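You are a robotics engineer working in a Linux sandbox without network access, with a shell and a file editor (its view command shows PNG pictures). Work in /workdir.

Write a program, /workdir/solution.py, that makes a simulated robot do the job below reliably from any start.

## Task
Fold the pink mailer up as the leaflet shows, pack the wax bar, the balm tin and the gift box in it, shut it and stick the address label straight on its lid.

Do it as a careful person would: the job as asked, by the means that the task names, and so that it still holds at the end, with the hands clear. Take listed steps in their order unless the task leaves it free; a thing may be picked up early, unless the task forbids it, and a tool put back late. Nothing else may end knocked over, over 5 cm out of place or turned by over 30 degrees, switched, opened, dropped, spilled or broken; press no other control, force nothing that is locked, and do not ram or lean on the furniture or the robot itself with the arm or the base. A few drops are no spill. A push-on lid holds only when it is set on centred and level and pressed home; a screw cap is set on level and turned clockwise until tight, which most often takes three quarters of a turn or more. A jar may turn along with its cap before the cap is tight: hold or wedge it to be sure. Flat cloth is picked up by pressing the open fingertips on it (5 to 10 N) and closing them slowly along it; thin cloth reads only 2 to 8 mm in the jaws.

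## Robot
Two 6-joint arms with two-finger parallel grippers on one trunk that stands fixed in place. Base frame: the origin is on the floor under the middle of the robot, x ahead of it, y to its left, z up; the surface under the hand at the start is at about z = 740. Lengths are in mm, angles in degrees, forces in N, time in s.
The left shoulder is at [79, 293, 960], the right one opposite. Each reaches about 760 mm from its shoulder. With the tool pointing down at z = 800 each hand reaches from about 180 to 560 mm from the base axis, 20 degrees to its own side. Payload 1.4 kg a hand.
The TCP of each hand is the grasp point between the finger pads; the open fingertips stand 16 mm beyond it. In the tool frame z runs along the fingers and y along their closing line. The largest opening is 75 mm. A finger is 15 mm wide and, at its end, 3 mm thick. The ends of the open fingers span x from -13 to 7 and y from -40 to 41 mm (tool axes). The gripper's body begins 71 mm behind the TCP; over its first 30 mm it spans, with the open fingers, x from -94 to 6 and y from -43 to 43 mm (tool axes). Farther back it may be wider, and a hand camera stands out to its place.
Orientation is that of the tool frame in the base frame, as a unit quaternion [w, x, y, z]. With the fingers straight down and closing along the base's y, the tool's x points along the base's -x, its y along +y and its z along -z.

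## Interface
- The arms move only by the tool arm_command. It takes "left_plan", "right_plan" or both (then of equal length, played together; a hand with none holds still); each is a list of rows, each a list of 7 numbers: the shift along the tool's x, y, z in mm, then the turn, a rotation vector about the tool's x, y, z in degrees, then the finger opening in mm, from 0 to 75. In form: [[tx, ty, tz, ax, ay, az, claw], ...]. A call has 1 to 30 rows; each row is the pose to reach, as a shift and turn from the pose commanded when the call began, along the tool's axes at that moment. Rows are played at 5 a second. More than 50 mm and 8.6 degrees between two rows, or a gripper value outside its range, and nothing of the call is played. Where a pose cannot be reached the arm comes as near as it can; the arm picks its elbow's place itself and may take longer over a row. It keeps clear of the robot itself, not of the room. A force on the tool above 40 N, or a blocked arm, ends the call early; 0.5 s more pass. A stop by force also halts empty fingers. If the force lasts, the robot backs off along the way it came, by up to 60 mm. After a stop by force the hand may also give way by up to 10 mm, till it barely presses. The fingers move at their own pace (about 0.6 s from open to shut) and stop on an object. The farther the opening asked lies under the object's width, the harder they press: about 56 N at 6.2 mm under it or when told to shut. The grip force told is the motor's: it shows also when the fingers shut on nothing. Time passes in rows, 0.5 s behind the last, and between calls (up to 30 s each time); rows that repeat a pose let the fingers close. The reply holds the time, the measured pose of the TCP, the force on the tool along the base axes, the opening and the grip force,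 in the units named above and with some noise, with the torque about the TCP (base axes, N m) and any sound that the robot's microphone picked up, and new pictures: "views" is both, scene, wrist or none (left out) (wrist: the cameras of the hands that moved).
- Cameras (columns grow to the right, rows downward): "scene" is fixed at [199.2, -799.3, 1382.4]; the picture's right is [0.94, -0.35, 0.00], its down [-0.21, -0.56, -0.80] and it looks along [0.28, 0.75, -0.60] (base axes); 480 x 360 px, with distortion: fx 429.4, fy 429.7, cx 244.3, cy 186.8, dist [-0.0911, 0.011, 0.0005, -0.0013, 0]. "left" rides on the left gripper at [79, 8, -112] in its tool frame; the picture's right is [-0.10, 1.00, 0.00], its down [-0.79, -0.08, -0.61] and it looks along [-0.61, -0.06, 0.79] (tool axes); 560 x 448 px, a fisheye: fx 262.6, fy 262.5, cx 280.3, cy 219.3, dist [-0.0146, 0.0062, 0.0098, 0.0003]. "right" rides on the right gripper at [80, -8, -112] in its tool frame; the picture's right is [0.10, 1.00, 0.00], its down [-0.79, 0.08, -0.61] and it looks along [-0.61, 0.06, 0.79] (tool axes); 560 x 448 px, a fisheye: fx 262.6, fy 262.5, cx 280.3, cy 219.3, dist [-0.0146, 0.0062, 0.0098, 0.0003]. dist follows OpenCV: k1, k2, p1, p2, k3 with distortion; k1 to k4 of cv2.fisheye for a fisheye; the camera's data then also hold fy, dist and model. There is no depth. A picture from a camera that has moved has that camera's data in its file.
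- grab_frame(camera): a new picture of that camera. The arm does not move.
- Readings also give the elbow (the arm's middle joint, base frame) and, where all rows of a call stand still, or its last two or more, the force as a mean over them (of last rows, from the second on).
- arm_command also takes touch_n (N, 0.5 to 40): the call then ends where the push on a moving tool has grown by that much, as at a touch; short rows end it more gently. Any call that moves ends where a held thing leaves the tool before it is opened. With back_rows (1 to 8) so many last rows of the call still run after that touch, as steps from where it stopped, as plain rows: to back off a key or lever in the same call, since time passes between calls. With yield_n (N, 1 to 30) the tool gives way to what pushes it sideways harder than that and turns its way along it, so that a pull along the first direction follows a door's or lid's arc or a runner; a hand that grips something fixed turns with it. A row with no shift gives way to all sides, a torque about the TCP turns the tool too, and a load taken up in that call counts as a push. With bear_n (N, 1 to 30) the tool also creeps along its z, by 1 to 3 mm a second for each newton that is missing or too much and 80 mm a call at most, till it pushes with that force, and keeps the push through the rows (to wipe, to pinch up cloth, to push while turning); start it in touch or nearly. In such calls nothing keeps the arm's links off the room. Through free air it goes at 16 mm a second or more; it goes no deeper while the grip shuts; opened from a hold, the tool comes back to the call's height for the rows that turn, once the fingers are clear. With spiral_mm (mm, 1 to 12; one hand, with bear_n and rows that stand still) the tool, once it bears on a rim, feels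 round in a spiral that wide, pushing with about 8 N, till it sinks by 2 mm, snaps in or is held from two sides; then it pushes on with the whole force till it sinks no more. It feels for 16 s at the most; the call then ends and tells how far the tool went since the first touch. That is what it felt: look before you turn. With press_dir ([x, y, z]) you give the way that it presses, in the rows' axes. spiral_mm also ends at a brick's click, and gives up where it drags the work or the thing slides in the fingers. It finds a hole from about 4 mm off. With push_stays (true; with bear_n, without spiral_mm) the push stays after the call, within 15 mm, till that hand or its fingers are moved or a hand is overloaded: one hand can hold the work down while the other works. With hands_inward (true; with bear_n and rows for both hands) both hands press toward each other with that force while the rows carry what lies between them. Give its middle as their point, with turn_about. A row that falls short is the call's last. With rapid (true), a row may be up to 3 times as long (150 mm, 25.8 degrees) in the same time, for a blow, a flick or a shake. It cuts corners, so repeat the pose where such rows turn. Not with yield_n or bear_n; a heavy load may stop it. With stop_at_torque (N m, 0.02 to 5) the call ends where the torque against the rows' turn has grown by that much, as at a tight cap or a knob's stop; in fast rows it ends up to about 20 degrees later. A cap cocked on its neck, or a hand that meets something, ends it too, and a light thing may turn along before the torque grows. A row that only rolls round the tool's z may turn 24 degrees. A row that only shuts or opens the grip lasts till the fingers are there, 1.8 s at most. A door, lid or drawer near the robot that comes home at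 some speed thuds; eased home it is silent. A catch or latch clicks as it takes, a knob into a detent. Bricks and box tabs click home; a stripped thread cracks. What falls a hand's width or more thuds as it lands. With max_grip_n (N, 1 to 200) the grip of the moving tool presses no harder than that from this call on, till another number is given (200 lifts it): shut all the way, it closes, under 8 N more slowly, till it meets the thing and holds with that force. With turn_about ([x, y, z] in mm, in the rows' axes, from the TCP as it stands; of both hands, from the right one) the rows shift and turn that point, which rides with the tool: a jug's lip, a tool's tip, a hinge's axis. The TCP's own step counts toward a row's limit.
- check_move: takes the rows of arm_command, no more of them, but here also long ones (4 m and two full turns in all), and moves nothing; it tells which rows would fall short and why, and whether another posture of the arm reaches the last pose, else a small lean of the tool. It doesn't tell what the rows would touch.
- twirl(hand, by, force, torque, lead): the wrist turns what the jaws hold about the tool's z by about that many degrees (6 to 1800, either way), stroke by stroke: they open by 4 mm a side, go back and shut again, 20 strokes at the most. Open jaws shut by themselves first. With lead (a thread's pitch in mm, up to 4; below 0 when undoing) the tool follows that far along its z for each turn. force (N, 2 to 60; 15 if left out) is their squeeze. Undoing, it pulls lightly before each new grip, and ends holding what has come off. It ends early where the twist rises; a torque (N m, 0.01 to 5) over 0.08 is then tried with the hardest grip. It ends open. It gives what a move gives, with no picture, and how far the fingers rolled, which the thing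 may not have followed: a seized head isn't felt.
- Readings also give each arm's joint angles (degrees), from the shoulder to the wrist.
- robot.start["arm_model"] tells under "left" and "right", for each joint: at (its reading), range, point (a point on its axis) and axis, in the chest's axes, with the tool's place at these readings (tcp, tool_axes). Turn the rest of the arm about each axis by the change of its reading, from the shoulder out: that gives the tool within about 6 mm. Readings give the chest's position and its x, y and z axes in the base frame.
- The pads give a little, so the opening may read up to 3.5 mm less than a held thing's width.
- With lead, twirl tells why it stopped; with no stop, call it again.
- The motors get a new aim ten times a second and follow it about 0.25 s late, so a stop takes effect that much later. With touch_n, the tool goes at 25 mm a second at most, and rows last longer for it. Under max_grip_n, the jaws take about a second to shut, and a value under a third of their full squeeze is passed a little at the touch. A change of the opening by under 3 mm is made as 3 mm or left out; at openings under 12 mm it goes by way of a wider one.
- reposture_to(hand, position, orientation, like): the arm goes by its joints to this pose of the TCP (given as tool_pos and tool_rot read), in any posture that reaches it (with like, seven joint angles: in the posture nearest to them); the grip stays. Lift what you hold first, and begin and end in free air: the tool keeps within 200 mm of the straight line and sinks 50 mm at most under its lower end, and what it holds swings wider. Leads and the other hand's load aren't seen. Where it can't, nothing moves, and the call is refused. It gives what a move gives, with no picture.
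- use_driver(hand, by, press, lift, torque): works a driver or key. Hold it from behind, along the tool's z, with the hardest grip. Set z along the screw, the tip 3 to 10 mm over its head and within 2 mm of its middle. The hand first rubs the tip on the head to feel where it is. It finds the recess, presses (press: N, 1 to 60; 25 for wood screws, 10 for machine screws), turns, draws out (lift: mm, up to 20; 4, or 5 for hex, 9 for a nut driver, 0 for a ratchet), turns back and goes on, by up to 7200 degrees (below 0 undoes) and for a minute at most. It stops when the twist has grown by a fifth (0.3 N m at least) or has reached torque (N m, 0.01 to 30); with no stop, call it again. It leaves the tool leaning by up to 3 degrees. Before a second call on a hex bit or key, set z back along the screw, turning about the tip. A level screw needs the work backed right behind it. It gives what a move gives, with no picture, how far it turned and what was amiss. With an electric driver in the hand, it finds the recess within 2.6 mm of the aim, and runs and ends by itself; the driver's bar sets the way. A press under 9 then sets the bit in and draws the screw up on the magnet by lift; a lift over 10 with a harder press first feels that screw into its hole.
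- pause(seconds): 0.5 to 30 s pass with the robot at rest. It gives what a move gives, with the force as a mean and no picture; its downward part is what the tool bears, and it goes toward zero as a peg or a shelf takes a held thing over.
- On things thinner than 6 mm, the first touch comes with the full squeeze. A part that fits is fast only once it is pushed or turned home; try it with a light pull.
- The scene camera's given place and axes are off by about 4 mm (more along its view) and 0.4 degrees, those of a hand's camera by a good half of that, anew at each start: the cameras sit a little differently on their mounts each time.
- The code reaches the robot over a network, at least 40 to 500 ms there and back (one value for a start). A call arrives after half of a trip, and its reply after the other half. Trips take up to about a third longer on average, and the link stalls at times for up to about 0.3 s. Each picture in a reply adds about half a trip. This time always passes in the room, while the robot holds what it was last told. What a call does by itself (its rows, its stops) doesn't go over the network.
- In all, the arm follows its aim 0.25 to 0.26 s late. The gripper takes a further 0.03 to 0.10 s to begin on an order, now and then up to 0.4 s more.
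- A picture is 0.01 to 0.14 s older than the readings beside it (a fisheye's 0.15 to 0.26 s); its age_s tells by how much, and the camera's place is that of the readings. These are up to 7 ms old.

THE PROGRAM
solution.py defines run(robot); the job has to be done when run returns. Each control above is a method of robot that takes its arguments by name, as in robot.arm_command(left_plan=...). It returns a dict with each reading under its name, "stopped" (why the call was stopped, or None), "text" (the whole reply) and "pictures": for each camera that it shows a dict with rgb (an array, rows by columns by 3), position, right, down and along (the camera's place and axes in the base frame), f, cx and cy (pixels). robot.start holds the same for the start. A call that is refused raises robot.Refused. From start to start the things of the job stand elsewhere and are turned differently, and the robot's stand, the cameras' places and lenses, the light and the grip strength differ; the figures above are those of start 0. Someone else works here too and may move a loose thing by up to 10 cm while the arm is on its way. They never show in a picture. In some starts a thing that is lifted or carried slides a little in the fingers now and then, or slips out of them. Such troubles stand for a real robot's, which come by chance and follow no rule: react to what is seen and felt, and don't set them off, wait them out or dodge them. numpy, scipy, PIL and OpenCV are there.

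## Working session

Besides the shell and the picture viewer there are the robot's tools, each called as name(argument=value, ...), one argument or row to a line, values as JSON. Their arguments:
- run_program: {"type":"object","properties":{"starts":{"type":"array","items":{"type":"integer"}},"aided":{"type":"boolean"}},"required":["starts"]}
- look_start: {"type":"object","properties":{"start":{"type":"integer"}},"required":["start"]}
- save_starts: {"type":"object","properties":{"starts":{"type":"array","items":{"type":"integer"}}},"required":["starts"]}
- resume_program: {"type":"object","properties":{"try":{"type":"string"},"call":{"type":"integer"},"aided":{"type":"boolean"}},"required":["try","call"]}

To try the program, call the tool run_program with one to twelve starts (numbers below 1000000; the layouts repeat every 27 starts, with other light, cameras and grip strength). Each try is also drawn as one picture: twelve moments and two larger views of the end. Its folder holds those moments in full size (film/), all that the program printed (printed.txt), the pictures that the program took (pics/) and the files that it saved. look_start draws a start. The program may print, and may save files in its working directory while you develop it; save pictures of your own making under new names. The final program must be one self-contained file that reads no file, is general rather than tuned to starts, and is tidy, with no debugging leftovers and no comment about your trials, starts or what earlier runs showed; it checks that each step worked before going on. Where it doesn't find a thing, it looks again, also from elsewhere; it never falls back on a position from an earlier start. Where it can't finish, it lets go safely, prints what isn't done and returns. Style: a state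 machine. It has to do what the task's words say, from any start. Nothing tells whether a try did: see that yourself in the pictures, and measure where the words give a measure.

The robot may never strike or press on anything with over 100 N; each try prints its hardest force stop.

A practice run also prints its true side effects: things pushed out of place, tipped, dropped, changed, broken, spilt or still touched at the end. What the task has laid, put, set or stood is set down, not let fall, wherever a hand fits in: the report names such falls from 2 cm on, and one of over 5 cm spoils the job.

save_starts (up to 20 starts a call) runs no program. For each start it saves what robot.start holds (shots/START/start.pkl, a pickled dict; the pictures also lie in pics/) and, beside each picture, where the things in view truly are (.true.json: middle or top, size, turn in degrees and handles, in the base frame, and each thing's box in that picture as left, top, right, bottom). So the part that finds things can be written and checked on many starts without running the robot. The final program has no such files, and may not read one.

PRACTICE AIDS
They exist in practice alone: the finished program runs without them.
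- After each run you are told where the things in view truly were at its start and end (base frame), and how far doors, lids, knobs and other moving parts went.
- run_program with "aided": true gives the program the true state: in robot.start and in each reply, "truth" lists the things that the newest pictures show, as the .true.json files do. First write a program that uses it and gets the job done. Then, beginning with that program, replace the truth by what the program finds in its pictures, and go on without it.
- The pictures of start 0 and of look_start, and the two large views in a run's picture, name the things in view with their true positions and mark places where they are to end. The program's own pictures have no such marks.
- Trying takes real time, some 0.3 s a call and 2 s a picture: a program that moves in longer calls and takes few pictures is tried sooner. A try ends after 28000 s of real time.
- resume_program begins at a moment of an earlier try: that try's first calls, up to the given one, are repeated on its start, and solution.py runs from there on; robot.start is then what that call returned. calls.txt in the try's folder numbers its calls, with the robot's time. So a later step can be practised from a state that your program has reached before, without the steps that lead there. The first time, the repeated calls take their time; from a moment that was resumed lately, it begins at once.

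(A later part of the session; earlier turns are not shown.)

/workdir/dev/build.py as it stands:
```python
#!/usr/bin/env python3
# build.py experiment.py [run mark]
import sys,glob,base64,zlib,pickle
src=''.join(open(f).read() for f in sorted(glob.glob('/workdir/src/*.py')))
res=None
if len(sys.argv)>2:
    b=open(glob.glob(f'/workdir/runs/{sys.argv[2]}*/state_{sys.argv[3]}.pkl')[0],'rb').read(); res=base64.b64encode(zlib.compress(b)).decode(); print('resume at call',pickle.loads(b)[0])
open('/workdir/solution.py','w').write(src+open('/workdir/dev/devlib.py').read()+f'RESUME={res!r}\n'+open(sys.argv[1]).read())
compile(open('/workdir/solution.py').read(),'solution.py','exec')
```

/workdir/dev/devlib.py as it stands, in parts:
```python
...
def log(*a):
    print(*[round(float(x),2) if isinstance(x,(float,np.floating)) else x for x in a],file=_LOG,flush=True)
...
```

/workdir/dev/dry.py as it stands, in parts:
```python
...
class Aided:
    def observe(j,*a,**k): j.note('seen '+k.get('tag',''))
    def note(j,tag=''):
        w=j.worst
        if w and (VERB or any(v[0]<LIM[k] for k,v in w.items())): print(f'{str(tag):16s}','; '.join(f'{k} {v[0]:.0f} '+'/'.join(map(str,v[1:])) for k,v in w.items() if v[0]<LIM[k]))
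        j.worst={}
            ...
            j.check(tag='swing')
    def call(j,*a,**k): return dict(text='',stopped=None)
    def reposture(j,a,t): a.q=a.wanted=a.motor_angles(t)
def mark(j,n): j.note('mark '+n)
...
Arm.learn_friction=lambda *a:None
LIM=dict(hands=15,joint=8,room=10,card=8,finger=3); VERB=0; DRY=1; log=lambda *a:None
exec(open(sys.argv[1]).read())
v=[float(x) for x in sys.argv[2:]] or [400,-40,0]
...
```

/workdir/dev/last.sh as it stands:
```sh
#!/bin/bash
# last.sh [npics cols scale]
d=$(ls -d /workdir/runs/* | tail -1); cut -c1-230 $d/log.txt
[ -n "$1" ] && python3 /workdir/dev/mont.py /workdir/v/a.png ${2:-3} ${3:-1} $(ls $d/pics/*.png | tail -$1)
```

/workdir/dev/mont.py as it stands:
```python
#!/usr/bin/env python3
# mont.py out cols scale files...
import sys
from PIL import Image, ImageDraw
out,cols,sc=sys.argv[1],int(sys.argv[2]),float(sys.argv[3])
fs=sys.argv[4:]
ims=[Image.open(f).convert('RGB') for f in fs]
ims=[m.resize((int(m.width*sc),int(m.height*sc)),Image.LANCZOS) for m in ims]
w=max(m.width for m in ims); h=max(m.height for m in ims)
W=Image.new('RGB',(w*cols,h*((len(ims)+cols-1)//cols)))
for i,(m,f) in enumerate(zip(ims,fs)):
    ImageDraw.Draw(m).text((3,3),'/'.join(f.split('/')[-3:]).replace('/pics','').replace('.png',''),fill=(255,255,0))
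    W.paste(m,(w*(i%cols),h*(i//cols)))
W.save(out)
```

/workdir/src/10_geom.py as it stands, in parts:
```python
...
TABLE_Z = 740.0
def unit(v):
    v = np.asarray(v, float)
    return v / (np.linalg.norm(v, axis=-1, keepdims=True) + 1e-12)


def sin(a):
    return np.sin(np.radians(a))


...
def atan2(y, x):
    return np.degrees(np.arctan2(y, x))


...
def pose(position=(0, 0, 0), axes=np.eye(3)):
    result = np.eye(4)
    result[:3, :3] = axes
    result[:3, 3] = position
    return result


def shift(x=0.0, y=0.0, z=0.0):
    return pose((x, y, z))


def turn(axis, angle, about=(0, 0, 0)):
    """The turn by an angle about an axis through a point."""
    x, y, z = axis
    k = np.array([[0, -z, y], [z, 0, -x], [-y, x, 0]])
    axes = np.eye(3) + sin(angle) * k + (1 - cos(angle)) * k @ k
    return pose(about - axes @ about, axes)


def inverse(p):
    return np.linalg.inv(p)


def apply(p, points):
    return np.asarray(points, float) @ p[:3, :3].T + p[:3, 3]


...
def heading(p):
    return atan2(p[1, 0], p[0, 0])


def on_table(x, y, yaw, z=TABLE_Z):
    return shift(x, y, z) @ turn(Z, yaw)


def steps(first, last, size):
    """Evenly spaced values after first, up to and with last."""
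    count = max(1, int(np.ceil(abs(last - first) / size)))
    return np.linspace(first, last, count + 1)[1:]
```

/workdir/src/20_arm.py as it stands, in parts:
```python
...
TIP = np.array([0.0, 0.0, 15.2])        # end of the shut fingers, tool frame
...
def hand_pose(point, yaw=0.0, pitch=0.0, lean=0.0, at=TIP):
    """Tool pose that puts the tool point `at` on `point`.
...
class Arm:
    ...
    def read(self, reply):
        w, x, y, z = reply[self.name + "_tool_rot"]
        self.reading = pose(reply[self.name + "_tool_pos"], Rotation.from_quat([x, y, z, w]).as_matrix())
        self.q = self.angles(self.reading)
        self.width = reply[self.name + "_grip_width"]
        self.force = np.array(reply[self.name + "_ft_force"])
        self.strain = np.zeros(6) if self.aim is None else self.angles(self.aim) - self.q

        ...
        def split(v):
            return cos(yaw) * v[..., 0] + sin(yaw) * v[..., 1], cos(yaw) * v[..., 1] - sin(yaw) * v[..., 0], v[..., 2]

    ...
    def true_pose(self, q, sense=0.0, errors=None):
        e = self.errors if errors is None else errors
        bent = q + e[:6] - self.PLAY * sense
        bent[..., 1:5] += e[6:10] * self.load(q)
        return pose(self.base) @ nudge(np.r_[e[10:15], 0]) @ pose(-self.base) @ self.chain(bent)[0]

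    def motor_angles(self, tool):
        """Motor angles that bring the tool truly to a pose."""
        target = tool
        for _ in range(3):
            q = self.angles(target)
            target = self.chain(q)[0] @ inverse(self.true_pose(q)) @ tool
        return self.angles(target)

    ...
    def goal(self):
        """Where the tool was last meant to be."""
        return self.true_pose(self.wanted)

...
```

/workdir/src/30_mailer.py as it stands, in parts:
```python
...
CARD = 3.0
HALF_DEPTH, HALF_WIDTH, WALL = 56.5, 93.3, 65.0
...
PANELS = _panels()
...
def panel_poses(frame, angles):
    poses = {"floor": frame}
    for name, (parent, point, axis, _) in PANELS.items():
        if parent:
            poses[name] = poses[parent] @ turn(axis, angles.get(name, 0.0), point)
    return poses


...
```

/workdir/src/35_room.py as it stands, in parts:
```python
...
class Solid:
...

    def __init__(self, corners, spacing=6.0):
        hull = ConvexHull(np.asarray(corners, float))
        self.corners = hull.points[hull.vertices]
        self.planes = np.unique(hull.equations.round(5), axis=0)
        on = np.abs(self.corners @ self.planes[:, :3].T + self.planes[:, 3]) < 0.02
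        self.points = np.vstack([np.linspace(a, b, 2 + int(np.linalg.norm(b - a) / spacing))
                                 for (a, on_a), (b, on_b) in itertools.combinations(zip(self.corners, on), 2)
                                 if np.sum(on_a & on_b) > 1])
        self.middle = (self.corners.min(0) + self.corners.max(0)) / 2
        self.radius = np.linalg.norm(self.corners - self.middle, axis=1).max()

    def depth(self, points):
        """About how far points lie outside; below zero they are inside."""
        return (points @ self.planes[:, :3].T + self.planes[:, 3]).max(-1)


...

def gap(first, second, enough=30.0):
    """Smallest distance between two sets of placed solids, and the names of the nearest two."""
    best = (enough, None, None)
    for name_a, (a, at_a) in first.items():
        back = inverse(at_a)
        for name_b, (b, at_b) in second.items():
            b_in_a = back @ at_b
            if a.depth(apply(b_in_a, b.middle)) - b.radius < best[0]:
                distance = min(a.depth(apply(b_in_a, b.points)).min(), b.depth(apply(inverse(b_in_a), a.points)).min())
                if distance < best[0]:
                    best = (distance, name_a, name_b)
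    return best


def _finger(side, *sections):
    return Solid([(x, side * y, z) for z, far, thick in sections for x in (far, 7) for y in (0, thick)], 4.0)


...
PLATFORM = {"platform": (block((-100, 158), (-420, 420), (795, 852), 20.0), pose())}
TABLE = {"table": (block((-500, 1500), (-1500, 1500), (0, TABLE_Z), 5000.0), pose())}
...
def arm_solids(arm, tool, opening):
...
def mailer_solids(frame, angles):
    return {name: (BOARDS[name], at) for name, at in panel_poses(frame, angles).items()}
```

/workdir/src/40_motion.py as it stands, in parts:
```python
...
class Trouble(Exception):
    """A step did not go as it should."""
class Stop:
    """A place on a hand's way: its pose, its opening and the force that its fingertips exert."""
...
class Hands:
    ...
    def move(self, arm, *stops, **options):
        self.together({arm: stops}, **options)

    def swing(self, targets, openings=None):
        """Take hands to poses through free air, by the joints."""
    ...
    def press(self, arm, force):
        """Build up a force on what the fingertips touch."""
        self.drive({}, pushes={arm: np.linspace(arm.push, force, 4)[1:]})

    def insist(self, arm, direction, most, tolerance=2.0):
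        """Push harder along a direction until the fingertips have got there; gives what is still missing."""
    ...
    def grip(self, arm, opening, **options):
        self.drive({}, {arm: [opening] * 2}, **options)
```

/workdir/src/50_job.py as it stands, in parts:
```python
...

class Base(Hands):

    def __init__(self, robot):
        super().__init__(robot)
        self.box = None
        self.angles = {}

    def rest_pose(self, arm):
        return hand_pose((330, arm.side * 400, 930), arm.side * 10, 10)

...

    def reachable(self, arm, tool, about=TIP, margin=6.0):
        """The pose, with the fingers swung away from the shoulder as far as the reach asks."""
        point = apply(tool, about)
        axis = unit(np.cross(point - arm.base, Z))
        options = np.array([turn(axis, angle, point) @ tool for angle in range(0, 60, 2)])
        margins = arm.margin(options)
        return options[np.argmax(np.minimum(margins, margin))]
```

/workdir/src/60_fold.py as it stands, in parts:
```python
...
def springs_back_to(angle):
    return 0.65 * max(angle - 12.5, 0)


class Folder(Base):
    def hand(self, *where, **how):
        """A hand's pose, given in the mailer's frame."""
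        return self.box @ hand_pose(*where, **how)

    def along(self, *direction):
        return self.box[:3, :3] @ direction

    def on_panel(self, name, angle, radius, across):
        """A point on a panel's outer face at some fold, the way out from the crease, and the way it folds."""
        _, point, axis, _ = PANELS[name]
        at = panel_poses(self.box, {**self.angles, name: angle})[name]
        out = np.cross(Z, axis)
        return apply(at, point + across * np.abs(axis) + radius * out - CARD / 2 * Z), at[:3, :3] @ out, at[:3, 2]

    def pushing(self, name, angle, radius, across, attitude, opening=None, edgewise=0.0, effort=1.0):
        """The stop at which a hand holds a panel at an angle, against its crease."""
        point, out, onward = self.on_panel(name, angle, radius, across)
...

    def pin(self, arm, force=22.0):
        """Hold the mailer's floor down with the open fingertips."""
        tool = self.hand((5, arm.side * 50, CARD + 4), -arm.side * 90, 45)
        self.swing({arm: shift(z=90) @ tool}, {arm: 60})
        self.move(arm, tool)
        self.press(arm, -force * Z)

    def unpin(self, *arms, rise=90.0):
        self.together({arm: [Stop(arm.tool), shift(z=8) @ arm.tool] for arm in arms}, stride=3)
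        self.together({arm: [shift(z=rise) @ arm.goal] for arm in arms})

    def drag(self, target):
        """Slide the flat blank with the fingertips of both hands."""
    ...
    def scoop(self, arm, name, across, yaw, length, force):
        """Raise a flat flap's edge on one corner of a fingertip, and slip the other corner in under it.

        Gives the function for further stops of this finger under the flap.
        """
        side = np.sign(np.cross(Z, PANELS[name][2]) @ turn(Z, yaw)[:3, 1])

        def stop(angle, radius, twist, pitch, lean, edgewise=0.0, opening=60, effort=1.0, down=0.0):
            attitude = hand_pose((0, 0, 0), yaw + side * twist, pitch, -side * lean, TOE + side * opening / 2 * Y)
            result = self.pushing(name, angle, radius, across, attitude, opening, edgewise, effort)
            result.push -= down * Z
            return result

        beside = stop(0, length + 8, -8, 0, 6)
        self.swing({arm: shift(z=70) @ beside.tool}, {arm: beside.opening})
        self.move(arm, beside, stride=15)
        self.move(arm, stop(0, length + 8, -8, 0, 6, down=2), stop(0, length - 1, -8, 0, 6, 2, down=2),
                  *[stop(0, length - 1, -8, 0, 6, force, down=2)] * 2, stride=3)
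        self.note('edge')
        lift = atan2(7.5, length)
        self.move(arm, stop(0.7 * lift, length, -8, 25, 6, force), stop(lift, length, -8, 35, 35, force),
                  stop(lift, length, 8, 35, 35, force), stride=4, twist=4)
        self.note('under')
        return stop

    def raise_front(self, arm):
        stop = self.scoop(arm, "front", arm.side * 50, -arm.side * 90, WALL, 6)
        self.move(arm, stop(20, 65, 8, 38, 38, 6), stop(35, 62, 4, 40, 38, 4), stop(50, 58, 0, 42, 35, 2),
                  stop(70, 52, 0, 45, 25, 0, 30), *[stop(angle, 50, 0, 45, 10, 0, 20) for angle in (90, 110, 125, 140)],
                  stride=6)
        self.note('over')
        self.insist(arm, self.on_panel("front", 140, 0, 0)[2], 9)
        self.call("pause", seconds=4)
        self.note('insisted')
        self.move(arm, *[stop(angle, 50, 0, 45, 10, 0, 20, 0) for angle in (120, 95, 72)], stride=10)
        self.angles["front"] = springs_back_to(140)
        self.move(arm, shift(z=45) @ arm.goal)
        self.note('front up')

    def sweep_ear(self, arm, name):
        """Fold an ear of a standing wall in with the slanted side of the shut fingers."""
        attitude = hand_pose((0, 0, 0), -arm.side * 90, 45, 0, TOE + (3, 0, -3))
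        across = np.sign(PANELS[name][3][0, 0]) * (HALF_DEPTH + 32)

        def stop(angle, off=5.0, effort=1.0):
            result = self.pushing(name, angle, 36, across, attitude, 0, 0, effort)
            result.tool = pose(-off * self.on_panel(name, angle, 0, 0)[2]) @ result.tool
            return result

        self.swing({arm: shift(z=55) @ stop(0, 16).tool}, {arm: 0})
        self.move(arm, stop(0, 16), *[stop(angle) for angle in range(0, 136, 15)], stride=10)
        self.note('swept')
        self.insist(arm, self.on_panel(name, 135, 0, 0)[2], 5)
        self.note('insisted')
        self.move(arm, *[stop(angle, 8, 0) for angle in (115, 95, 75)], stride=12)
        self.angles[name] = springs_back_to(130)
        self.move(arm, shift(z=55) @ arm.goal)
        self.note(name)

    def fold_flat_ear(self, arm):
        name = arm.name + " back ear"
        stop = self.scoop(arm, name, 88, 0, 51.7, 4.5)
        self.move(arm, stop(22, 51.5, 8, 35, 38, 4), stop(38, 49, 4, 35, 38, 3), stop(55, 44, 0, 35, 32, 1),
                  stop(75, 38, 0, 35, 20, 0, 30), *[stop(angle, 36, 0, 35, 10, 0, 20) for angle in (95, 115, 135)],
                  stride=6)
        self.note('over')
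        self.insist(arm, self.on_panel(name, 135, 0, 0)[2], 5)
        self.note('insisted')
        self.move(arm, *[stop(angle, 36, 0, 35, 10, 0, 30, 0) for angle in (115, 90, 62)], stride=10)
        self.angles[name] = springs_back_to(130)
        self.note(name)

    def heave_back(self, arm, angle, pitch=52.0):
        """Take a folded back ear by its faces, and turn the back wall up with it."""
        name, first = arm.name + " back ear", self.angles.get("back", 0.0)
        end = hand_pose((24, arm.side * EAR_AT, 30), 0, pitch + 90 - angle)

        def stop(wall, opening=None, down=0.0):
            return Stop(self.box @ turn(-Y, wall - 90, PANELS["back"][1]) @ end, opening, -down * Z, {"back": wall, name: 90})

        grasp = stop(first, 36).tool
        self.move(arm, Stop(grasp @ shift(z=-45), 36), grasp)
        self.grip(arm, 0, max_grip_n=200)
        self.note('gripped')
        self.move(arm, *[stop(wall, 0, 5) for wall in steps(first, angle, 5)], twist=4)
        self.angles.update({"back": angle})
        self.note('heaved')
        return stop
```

```bash
cd /workdir && python3 - <<'E'
p='/workdir/src/35_room.py'; s=open(p).read()
a=s.index('def gap('); b=s.index('def _finger')
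s=s[:a]+'''def gap(first, second, enough=30.0):
    """Smallest distance between two sets of placed solids, and the names of the nearest two."""
    best, names = (enough, None, None), list(second)
    middles = np.reshape([apply(at, solid.middle) for solid, at in second.values()], (-1, 3))
    radii = [solid.radius for solid, _ in second.values()]
    for name, (a, at_a) in first.items():
        back = inverse(at_a)
        for i in np.flatnonzero(a.depth(apply(back, middles)) - radii < best[0]):
            b, b_in_a = second[names[i]][0], back @ second[names[i]][1]
            distance = min(a.depth(apply(b_in_a, b.points)).min(), b.depth(apply(inverse(b_in_a), a.points)).min())
            if distance < best[0]:
                best = (distance, name, names[i])
    return best


'''+s[b:]
open(p,'w').write(s)
E
cat > src/45_plan.py <<'E'


class Careful(Hands):
    """Chooses among ways by how clear they keep of the room, the mailer and the other arm."""

    AMPLE = 12.0

    def __init__(self, robot):
        super().__init__(robot)
        self.box = None         # the mailer's frame
        self.angles = {}        # its folds
        self.things = {}        # placed solids of what else is on the table

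    def other(self, arm):
        return self.left if arm is self.right else self.right

    def leeway(self, arm, stops, beat=-np.inf):
        """The least room (mm) at any of the stops; the search ends once it is down to `beat`."""
        other, least = self.other(arm), self.AMPLE
        for margin in arm.margin([stop.tool for stop in stops]):
            least = min(least, 3 * (margin - 3))
        partner = arm_solids(other, other.goal, other.opening)
        opening, angles = arm.opening, dict(self.angles)
        for stop in stops:
            if least <= beat:
                break
            opening = opening if stop.opening is None else stop.opening
            angles.update(stop.angles)
            solids, boards = arm_solids(arm, stop.tool, opening), mailer_solids(self.box, angles)
            fingers = {name: solids.pop(name) for name in list(solids) if name.startswith(("tip", "finger"))}
            standing = {name: board for name, board in boards.items()
                        if name not in stop.angles and apply(board[1], board[0].middle)[2] > TABLE_Z + 5}
            least = gap({**solids, **fingers}, {**partner, **PLATFORM}, least + 8)[0] - 8
            least = gap(solids, {**boards, **TABLE, **self.things}, least)[0]
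            least = gap(fingers, {**standing, **self.things}, least - 6)[0] + 6
        return least

    def roomiest(self, arm, way, *choices):
        """The choices, preferred ones first, for which way(*choice) leaves the most room."""
        best, most = None, -np.inf
        for choice in itertools.product(*choices):
            room = self.leeway(arm, way(*choice), most + 1)
            if room > most + 1:
                best, most = choice, room
        log('roomiest', best, most)
        if most < -5:
            raise Trouble(f"there is no room for the {arm.name} hand")
        return best

    def reach(self, arm, tool, opening=None):
        """Bring a free hand to a pose, by a detour where the direct way is tight."""
        opening = arm.opening if opening is None else opening

        def corners(rise, back, out):
            aside = shift(-back, arm.side * out, rise)
            return [self.reachable(arm, aside @ end) for end in (arm.goal, tool) if rise or back or out] + [tool]

        def way(*detour):
            qs = [arm.wanted, *arm.motor_angles(np.array(corners(*detour)))]
            return [Stop(arm.true_pose(a + (b - a) * part), opening) for a, b in zip(qs, qs[1:])
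                    for part in steps(0, 1, 1 / (np.abs((b - a) / [4, 5, 6, 8, 10, 15]).max() + 1e-6))]

        for corner in corners(*self.roomiest(arm, way, (0, 60, 130), (0, 60), (0, 80))):
            self.swing({arm: corner}, {arm: opening})

    def reachable(self, arm, tool, about=TIP, margin=8.0):
        """The pose, with the fingers swung away from the shoulder as far as the reach asks."""
        point = apply(tool, about)
        axis = unit(np.cross(point - arm.base, Z))
        options = np.array([turn(axis, angle, point) @ tool for angle in range(0, 60, 2)])
        return options[np.argmax(np.minimum(arm.margin(options), margin))]

E
python3 - <<'E'
p='/workdir/src/50_job.py'; s=open(p).read()
s=s[:s.index('    def reachable')]
a=s.index('    def __init__'); b=s.index('    def rest_pose')
s=(s[:a]+s[b:]).replace('Base(Hands)','Base(Careful)')
open(p,'w').write(s)
p='/workdir/src/60_fold.py'; s=open(p).read()
s=s.replace('''def pin(self, arm, force=22.0):''','''def pin(self, arm, x, force=22.0):''').replace("self.hand((5, arm.side * 50","self.hand((x, arm.side * 55").replace("self.swing({arm: shift(z=90) @ tool}, {arm: 60})","self.reach(arm, shift(z=80) @ tool, 60)")
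s=s.replace("self.swing({arm: shift(z=70) @ beside.tool}, {arm: beside.opening})","self.reach(arm, shift(z=40) @ beside.tool, beside.opening)")
s=s.replace('''        stop = self.scoop(arm, "front", arm.side * 50, -arm.side * 90, WALL, 6)
''','''        stop = self.scoop(arm, "front", arm.side * 45, -arm.side * 90, WALL, 6)
''')
a=s.index('    def sweep_ear'); b=s.index('    def fold_flat_ear')
s=s[:a]+'''    def sweep(self, arm, name, across, length, peak):
        """Fold in an ear or a wing that stands free in the air, with the inner face of a finger."""
        parent = inverse(self.box) @ panel_poses(self.box, self.angles)[PANELS[name][0]]
        tilt = atan2(parent[2, 0], parent[0, 0])

        def stop(pitch, wedge, angle, radius, opening, effort=1.0):
            corner = (6 * np.sign(pitch - tilt), arm.side * opening / 2, 15.2)
            attitude = pose(axes=parent[:3, :3]) @ hand_pose((0, 0, 0), 0, pitch - tilt, -arm.side * wedge, corner)
            result = self.pushing(name, angle, radius, across, attitude, opening, 0, effort)
            result.angles = {name: max(angle, 0)}
            return result

        def way(pitch, wedge):
            return [stop(pitch, wedge, -10, length + 6, 24, 0), stop(pitch, wedge, -10, length - 6, 24, 0),
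                    stop(pitch, wedge, 10, length - 9, 24), stop(pitch, wedge, 35, length - 13, 24),
                    *[stop(pitch, np.interp(angle, (35, 95), (wedge, 5)), angle, length - 15, 24)
                      for angle in steps(35, peak, 20)]]

        pitch, wedge = self.roomiest(arm, way, (20, 10, 30, 0, 40), (50, 40))
        stops = way(pitch, wedge)
        self.reach(arm, pose(self.along(0, arm.side * 15, 10)) @ stops[0].tool, 24)
        self.move(arm, *stops, stride=8)
        self.note('swept')
        self.insist(arm, self.on_panel(name, peak, 0, 0)[2], 5)
        self.note('insisted')
        rest = springs_back_to(peak)
        self.move(arm, *[stop(pitch, 10, angle, length - 15, 40, 0) for angle in steps(peak, rest - 12, 20)], stride=12)
        self.angles[name] = rest
        self.move(arm, Stop(arm.goal @ shift(z=-50), angles={name: rest}))
        self.note(name)

'''+s[b:]
s=s.replace("stop(75, 38, 0, 35, 20, 0, 30), *[stop(angle, 36, 0, 35, 10, 0, 20)","stop(75, 38, 0, 25, 20, 0, 30), *[stop(angle, 36, 0, 20, 10, 0, 20)").replace("stop(angle, 36, 0, 35, 10, 0, 30, 0)","stop(angle, 36, 0, 20, 10, 0, 30, 0)").replace("name, 88, 0","name, 82, 0")
open(p,'w').write(s)
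E
sed -i 's/log=lambda \*a:None/log=lambda *a:a[0]=="roomiest" and (a[2]<11 or any(a[1])) and print("   ",a[1],round(a[2]))/' dev/dry.py
cat > exp/e9.py <<'E'
class Job(Aided,Folder): pass
def experiment(j):
    L,R=j.arms
    if not DRY:
        j.things={}; j.drag(on_table(400,j.box[1,3],0)); log(j.box[:2,3],heading(j.box)); j.observe(L,R)
    j.swing({R:j.hand((-60,-150,120),45,20)})
    j.pin(L,45); j.observe(L); mark(j,'pinned')
    j.raise_front(R); j.observe(R,L); mark(j,'front')
    j.sweep(R,'right front ear',-85,51.7,135); j.observe(R,L); mark(j,'fr')
    j.fold_flat_ear(R); j.unpin(L); j.reach(L,j.hand((-20,170,110),-70,20),75); j.observe(L); mark(j,'ear')
    for top in (52,88):
        stop=j.heave_back(R,top); j.observe(L); rest=springs_back_to(top)
        j.move(R,*[stop(w,0,3) for w in steps(top,rest,10)]); j.grip(R,36); j.angles['back']=rest; j.move(R,R.goal@shift(z=-50)); j.observe(R,L)
    mark(j,'back')
    j.pin(R,-5); j.sweep(L,'left front ear',-85,51.7,135);  j.observe(L,R); j.sweep(L,'left back ear',85,51.7,135);  j.observe(L,R); mark(j,'ears')
E
time python3 dev/dry.py exp/e9.py 400 -40 0 400 -135 0 400 10 0
```

```text
===== 400.0 -40.0 0.0
over             joint 7 r/2/0
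    (20, 50) 12
    (0, 0, 80) 11
swept            room 6 finger 1/feeder/r/swing
gripped          joint -14 r/6/0
heaved           finger -2 finger -1/right front ear/r/12
    (20, 50) 12
    (0, 0, 80) 11
swept            finger -10 finger 1/right front ear/r/0
left front ear   finger -10 finger 1/right front ear/r/0
    (30, 40) 12
    (0, 0, 80) 12
swept            finger -10 finger 1/right front ear/r/swing
left back ear    finger -10 finger 1/right front ear/r/0
===== 400.0 -135.0 0.0
under            joint -4 r/2/1
over             joint 0 r/2/0
    (20, 50) 12
    (60, 0, 0) 11
gripped          joint 5 r/3/0
heaved           finger -2 finger -1/right front ear/r/12
    (20, 50) 12
    (0, 0, 80) 11
swept            finger -10 finger 1/right front ear/r/0
left front ear   finger -10 finger 1/right front ear/r/0
    (30, 40) 12
    (0, 0, 80) 12
swept            finger -10 finger 1/right front ear/r/swing
left back ear    finger -10 finger 1/right front ear/r/0
===== 400.0 10.0 0.0
    (20, 50) 12
    (0, 0, 80) 11
swept            room 6 finger 1/feeder/r/swing
gripped          joint -14 r/6/0
heaved           finger -2 finger -1/right front ear/r/12
    (20, 50) 12
    (0, 0, 80) 11
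swept            finger -10 finger 1/right front ear/r/0
left front ear   finger -10 finger 1/right front ear/r/0
    (30, 40) 12
    (0, 0, 80) 12
swept            finger -10 finger 1/right front ear/r/swing
left back ear    finger -10 finger 1/right front ear/r/0
real	0m16.628s
user	0m16.687s
sys	0m0.080s
```

```bash
cd /workdir && python3 - <<'E'
p='/workdir/src/60_fold.py'; s=open(p).read()
a=s.index('    def pin('); b=s.index('    def unpin')
s=s[:a]+'''    def pin(self, arm, x, force=22.0):
        """Hold the mailer's floor down with the open fingertips."""
        def way(y, pitch):
            return [Stop(self.hand((x, arm.side * y, CARD + 7 * sin(pitch)), -arm.side * 90, pitch), 56)]

        tool = way(*self.roomiest(arm, way, (60, 45, 30), (45, 35, 25)))[0].tool
        self.reach(arm, shift(z=80) @ tool, 56)
        self.move(arm, tool)
        self.press(arm, -force * Z)

'''+s[b:]
s=s.replace("pitch=52.0","pitch=54.0")
open(p,'w').write(s)
E
sed -i 's/for top in (52,88)/for top in (48,71)/' exp/e9.py;  python3 dev/dry.py exp/e9.py 400 -40 0 428 -135 0 395 10 0 | grep -v '^   ';  python3 dev/build.py exp/e9.py 018_start13 cal
```

```text
===== 400.0 -40.0 0.0
over             joint 7 r/2/0
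swept            room 6 finger 1/feeder/r/swing
resume at call 42Traceback (most recent call last):
  File "/workdir/dev/dry.py", line 48, in <module>
    experiment(j); j.note('end')
    ~~~~~~~~~~^^^
  File "<string>", line 15, in experiment
  File "<string>", line 1050, in sweep
  File "<string>", line 864, in roomiest
Trouble: there is no room for the left hand
```

```bash
cd /workdir && cat >> dev/lib.py <<'E'
def why(j,arm,stops):
    an=dict(j.angles); op=arm.opening; o=j.other(arm); out=[]
    for i,s in enumerate(stops):
        an.update(s.angles); op=op if s.opening is None else s.opening; S=arm_solids(arm,s.tool,op); M=mailer_solids(j.box,an); F={k:S.pop(k) for k in list(S) if k[:3] in('tip','fin')}
        q=arm.motor_angles(s.tool); e=np.r_[np.minimum(q-arm.limits[:,0],arm.limits[:,1]-q),q[2]-arm.crook-14]
        g1=gap({**S,**F},{**{'o '+k:v for k,v in arm_solids(o,o.goal,o.opening).items()},**PLATFORM}); g2=gap(S,{**M,**TABLE,**j.things}); g3=gap(F,{**{k:v for k,v in M.items() if k not in s.angles and apply(v[1],v[0].middle)[2]>745},**j.things})
        out+=[(round(3*(e.min()-3)),'joint',int(e.argmin()),i),(round(g1[0]-8),*g1[1:],i),(round(g2[0]),*g2[1:],i),(round(g3[0]+6),*g3[1:],i)]
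    seen={}
    for x in sorted(out,key=lambda x:x[0]): seen.setdefault(x[1:3],x)
    return [x for x in seen.values() if x[0]<12][:3]
E
python3 - <<'E'
p='/workdir/dev/dry.py'; s=open(p).read()
s=s.replace("    def call(j","""    def roomiest(j,arm,way,*ch):
        try: b=super().roomiest(arm,way,*ch)
        except Trouble:
            for c in list(itertools.product(*ch))[:12]: print('   ',c,why(j,arm,way(*c)))
            raise
        w=why(j,arm,way(*b)); nm=way.__qualname__.split('.')[1]
        if (w and w[0][0]<8) or (nm!='reach' and b!=tuple(c[0] for c in ch)): print('   ',nm,b,w)
        return b
    def call(j""").replace('log=lambda *a:a[0]=="roomiest" and (a[2]<11 or any(a[1])) and print("   ",a[1],round(a[2]))','log=lambda *a:None').replace("    experiment(j); j.note('end')","    try: experiment(j); j.note('end')\n    except Trouble as e: print(e)")
open(p,'w').write(s)
E
python3 dev/dry.py exp/e9.py
```

```text
===== 400 -40 0
over             joint 7 r/2/0
swept            room 6 finger 1/feeder/r/swing
    pin (30, 25) [(11, 'finger 1', 'front', 0)]
    (20, 50) [(-17, 'finger -1', 'o knuckles', 8), (-9, 'plate', 'o knuckles', 7)]
    (20, 40) [(-17, 'finger -1', 'o knuckles', 8), (-9, 'plate', 'o knuckles', 7)]
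    (10, 50) [(-16, 'finger -1', 'o knuckles', 8), (-10, 'wrist motor', 'o wrist motor', 7), (9, 'plate', 'o knuckles', 5)]
    (10, 40) [(-16, 'finger -1', 'o knuckles', 8), (-10, 'wrist motor', 'o wrist motor', 7), (10, 'plate', 'o knuckles', 5)]
    (30, 50) [(-17, 'finger -1', 'o knuckles', 8), (-9, 'plate', 'o knuckles', 7)]
    (30, 40) [(-17, 'finger -1', 'o knuckles', 8), (-9, 'plate', 'o knuckles', 7), (10, 'finger -1', 'front', 1)]
    (0, 50) [(-14, 'finger -1', 'o knuckles', 8), (-6, 'plate', 'o plate', 7)]
    (0, 40) [(-14, 'finger -1', 'o knuckles', 8), (-6, 'plate', 'o plate', 7)]
    (40, 50) [(-16, 'finger -1', 'o knuckles', 8), (-8, 'plate', 'o plate', 7), (0, 'plate', 'o knuckles', 5)]
    (40, 40) [(-16, 'finger -1', 'o knuckles', 8), (-8, 'plate', 'o plate', 7), (1, 'plate', 'o knuckles', 6)]
there is no room for the left hand
```

```bash
cd /workdir && python3 - <<'E'
p='/workdir/src/60_fold.py'; s=open(p).read()
s=s.replace("def pin(self, arm, x, force","def pin(self, arm, x, y, force").replace("def way(y, pitch):","def way(yaw, pitch):").replace("CARD + 7 * sin(pitch)), -arm.side * 90, pitch), 56)]","CARD + 7 * sin(pitch)), -arm.side * yaw, pitch), 56)]").replace("(60, 45, 30), (45, 35, 25)","(0, 15), (15, 25, 35)")
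open(p,'w').write(s)
E
sed -i 's/j.pin(L,45)/j.pin(L,35,62)/; s/j.pin(R,-5)/j.pin(R,5,95)/' exp/e9.py;  python3 dev/dry.py exp/e9.py 400 -40 0 428 -135 0 395 10 0;  python3 dev/build.py exp/e9.py 018_start13 cal
```

```text
===== 400.0 -40.0 0.0
    reach (0, 0, 0) [(2, 'plate', 'o camera', 7)]
edge             hands 9 camera/plate/1
over             joint 7 r/2/0
    sweep (30, 50) []
swept            finger 3 tip 1/right front ear/r/swing
swept            room 6 finger 1/items/l/swing
===== 428.0 -135.0 0.0
    pin (0, 25) []
    reach (0, 0, 0) [(-4, 'wrist motor', 'o motor', 8), (0, 'wrist motor', 'o wrist', 7)]
edge             hands -1 motor/wrist motor/1
under            hands 14 motor/wrist motor/0; joint 2 r/2/1
over             joint 7 r/2/0
    sweep (30, 50) [(11, 'wrist motor', 'o wrist motor', 8)]
swept            finger 3 tip 1/right front ear/r/swing
right front ear  hands 14 wrist motor/wrist motor/0
swept            room 6 finger 1/items/l/swing
===== 395.0 10.0 0.0
    reach (0, 0, 0) [(2, 'plate', 'o camera', 6)]
edge             hands 9 camera/plate/2
    sweep (30, 50) []
swept            finger 3 tip 1/right front ear/r/swing
swept            room 6 finger 1/items/l/swing
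resume at call 42
```

```bash
cd /workdir && python3 - <<'E'
p='/workdir/src/60_fold.py'; s=open(p).read()
a=s.index('    def pin('); b=s.index('        self.reach(arm, shift(z=80) @ tool, 56)')
s=s[:a]+'''    def pin(self, arm, x, y, yaw, pitch, force=22.0):
        """Hold the mailer down with the open fingertips."""
        tool = self.hand((x, arm.side * y, CARD + 7 * sin(pitch)), -arm.side * yaw, pitch)
'''+s[b:]
open(p,'w').write(s)
E
sed -i 's/j.pin(L,35,62)/j.pin(L,45,60,90,45)/; s/j.pin(R,5,95)/j.pin(R,5,95,0,20)/' exp/e9.py;  python3 dev/dry.py exp/e9.py 400 -40 0 428 -135 0;  python3 dev/build.py exp/e9.py 018_start13 cal
```

```text
===== 400.0 -40.0 0.0
over             joint 7 r/2/0
swept            room 6 finger 1/feeder/r/swing
swept            room 6 finger 1/items/l/swing
===== 428.0 -135.0 0.0
under            joint 2 r/2/1
over             joint 7 r/2/0
swept            finger 0 tip 1/right front ear/r/swing
swept            room 6 finger 1/items/l/swing
resume at call 42
```

resume_program(
  try="018_start13",
  call=42,
  aided=true,
)

```text
start 13: the program ran to its end; ended at 289 s after 78 calls; force stops 0; side effects: order box is still touched; order box right side is still touched; picture: runs/025_start13/film.png
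truly, at the start (base frame, mm): pink mailer middle [380.0, -39.0, 741.0], turned -100.0 degrees; wax bar middle [434.0, 320.0, 753.0], turned -90.0 degrees; pink mailer inside top [384.0, -39.0, 743.0], turned -100.0 degrees; balm tin middle [346.0, 315.0, 753.0], turned -79.0 degrees; gift box middle [522.0, 325.0, 753.0], turned -83.0 degrees; address label middle [439.0, -390.0, 815.0], turned -100.0 degrees; pink mailer left inner wall middle [415.0, 155.0, 741.0], turned to 0.0 degrees (shut 90.0, open 0.0); pink mailer left wall top middle [409.0, 121.0, 741.0], turned to 0.0 degrees (shut 90.0, open 0.0); pink mailer left front ear middle [315.0, 90.0, 741.0], turned to -0.0 degrees (shut 90.0, open 0.0); order tray middle [434.0, 320.0, 744.0], turned -87.0 degrees; pink mailer left outer wall middle [403.0, 85.0, 741.0], turned to -0.0 degrees (shut 90.0, open 0.0); label feeder middle [476.0, -396.0, 777.0], turned -100.0 degrees; pink mailer left back ear middle [487.0, 59.0, 741.0], turned to 0.0 degrees (shut 90.0, open 0.0); pink mailer right inner wall middle [345.0, -233.0, 741.0], turned to 0.0 degrees (shut 90.0, open 0.0); pink mailer front wall middle [293.0, -23.0, 741.0], turned to 0.0 degrees (shut 90.0, open 0.0); pink mailer right wall top middle [351.0, -198.0, 741.0], turned to 0.0 degrees (shut 90.0, open 0.0)
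truly, at the end (base frame, mm): pink mailer middle [397.0, -35.0, 741.0], turned -93.0 degrees; wax bar middle [434.0, 320.0, 753.0], turned -90.0 degrees; pink mailer inside top [401.0, -36.0, 743.0], turned -93.0 degrees; balm tin middle [346.0, 315.0, 753.0], turned -79.0 degrees; gift box middle [522.0, 325.0, 753.0], turned -83.0 degrees; address label middle [439.0, -390.0, 815.0], turned -100.0 degrees; pink mailer right outer wall middle [390.0, -161.0, 741.0], turned to -0.0 degrees (shut 90.0, open 0.0); pink mailer right front ear middle [348.0, -130.0, 779.0], turned to 71.6 degrees (shut 90.0, open 0.0); pink mailer right wall top middle [387.0, -197.0, 741.0], turned to 0.1 degrees (shut 90.0, open 0.0); pink mailer right back ear middle [471.0, -137.0, 773.0], turned to 72.9 degrees (shut 90.0, open 0.0); pink mailer left back ear middle [482.0, 58.0, 773.0], turned to 70.5 degrees (shut 90.0, open 0.0); pink mailer right inner wall middle [385.0, -232.0, 742.0], turned to -0.0 degrees (shut 90.0, open 0.0); pink mailer left front ear middle [359.0, 66.0, 779.0], turned to 69.9 degrees (shut 90.0, open 0.0); pink mailer front wall middle [330.0, -31.0, 772.0], turned to 71.6 degrees (shut 90.0, open 0.0); pink mailer left outer wall middle [404.0, 90.0, 742.0], turned to -0.0 degrees (shut 90.0, open 0.0); pink mailer back wall middle [485.0, -41.0, 751.0], turned to 16.6 degrees (shut 90.0, open 0.0)
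truly, parts that move: pink mailer left inner wall turns from 90 (shut) to 0 (open) degrees: 0 at the start, 0 to 0 on the way, 0 at the end; pink mailer left wall top turns from 90 (shut) to 0 (open) degrees: 0 at the start, 0 to 0 on the way, 0 at the end; pink mailer left front ear turns from 90 (shut) to 0 (open) degrees: -0 at the start, -13.2 to 136.4 on the way, 69.9 at the end; pink mailer left outer wall turns from 90 (shut) to 0 (open) degrees: -0 at the start, -0 to -0 on the way, -0 at the end; pink mailer left back ear turns from 90 (shut) to 0 (open) degrees: 0 at the start, 0 to 137.2 on the way, 70.5 at the end; pink mailer right inner wall turns from 90 (shut) to 0 (open) degrees: 0 at the start, 0 to 0 on the way, -0 at the end; pink mailer front wall turns from 90 (shut) to 0 (open) degrees: 0 at the start, 0 to 141.3 on the way, 71.6 at the end; pink mailer right wall top turns from 90 (shut) to 0 (open) degrees: 0 at the start, 0 to 0.1 on the way, 0.1 at the end
```

```bash
cd /workdir && sed -i 's/cut -c1-230 $d\/log.txt/grep -v "^roomiest.* 1[12]\\.[0-9]*$" $d\/log.txt | cut -c1-230/' dev/last.sh; dev/last.sh
```

```text
[401.4 -29.9] -0.74
[49] seen  [396.3 -26.8] -5.66 
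[54] seen  [396.  -26.8] -5.74 
== mark pinned 54 t 114.7
[57] edge [395.0, -31.0, 741.0] -6.0 0  | l (44,60,7) (-2,-1,-1) F(1,0,24) w55 r (-91,-57,3) (1,-2,0) F(-6,0,0) w61
[58] under [396.0, -31.0, 741.0] -5.0 0 front=6 | r (-92,-51,21) (3,-5,-1) F(-7,-1,3) w61
[59] over [400.0, -33.0, 741.0] -3.0 0 front=139 LFE=-7 RFE=-7 | l (45,58,7) (0,-2,-1) F(0,-2,23) w56 r (-6,-49,39) (3,1,6) F(-5,-2,9) w19
[61] insisted front=141 LFE=-13 RFE=-13 | r (-5,-49,37) (4,1,5) F(-6,-2,8) w19
[63] front up front=80 LFE=-1 RFE=-1 | r (-64,-51,90) (-1,-1,-1) F(0,1,0) w19
[65] seen  [401.1 -29.3] -2.72 front=80 LFE=-1 RFE=-1
== mark front 65 t 146.3
[69] swept front=73 RFE=140 | r (-31,-50,37) (-3,4,0) F(-1,-2,1) w24
[69] insisted  |
[71] right front ear front=72 RFE=72 | r (-37,-85,84) (-1,0,0) F(0,-1,-2) w40
[73] seen  [401.  -29.3] -2.81 front=72 LFE=-1 RFE=72
== mark fr 73 t 169.8
[76] edge  | r (71,-112,3) (-1,0,0) F(1,-5,3) w61
[77] under RBE=10 | r (79,-113,22) (-2,1,1) F(1,-5,0) w61
[78] over RBE=142 | r (79,-51,28) (2,4,1) F(-1,-2,1) w20
[78] insisted  |
[79] right back ear RBE=73 | r (77,-93,33) (0,0,-1) F(2,1,-1) w30
[83] seen  [401.  -29.2] -2.76 LFE=-1 RFE=72 RBE=73
== mark ear 83 t 200.4
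[85] gripped [399.0, -37.0, 742.0] -2.0 0 RBE=90 | l (-21,172,110) (-1,2,0) F(1,0,0) w74 r (86,-91,32) (1,-1,-2) F(-1,0,3) w2
[86] heaved [394.0, -37.0, 741.0] -3.0 0 back=47 | r (49,-93,45) (-2,-3,0) F(-2,-1,9) w2
[87] seen  [395.9 -33.3] -3.07 back=47 LFE=-1 RFE=72 RBE=91
[92] seen  [402.1 -34.6] -3.5 front=72 LFE=-1 RFE=72 RBE=73
[94] gripped [397.0, -36.0, 759.0] -3.0 18 back=18 RBE=89 RO=2 | r (70,-86,42) (0,4,0) F(0,1,5) w2
[95] heaved [395.0, -36.0, 741.0] -3.0 0 back=48 RBE=90 RO=1 | r (35,-86,45) (0,4,5) F(-4,-1,11) w2
[96] seen  [396.3 -32.2] -3.02 back=48 LFE=-1 RFE=72 RBE=90 RO=1
[101] seen  [406.6 -32.1] -3.25 front=72 LFE=-1 RFE=72 RBE=73 RO=1
== mark back 101 t 238.2
[108] swept [397.0, -35.0, 741.0] -3.0 0 back=20 LFE=136 RBE=73 | l (-35,47,41) (-2,-7,1) F(0,2,2) w24 r (4,-94,4) (-1,1,-1) F(1,-1,24) w55
[108] insisted  |
[110] left front ear LFE=70 | l (-42,86,89) (0,-1,0) F(1,0,-1) w40
[112] seen  [398.6 -31.5] -3.1 front=72 back=20 LFE=70 RFE=72 RBE=73
[116] swept back=17 LBE=137 | l (82,47,42) (3,-6,2) F(-1,2,2) w24
[116] insisted  |
[118] left back ear LBE=70 | l (62,94,95) (2,0,1) F(2,-1,0) w40
[120] seen  [398.7 -31.6] -3.23 front=72 back=17 LFE=70 LBE=70 RFE=72 RBE=73
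== mark ears 120 t 287.3
real 242.8 cpu 4.05 pics 18
```

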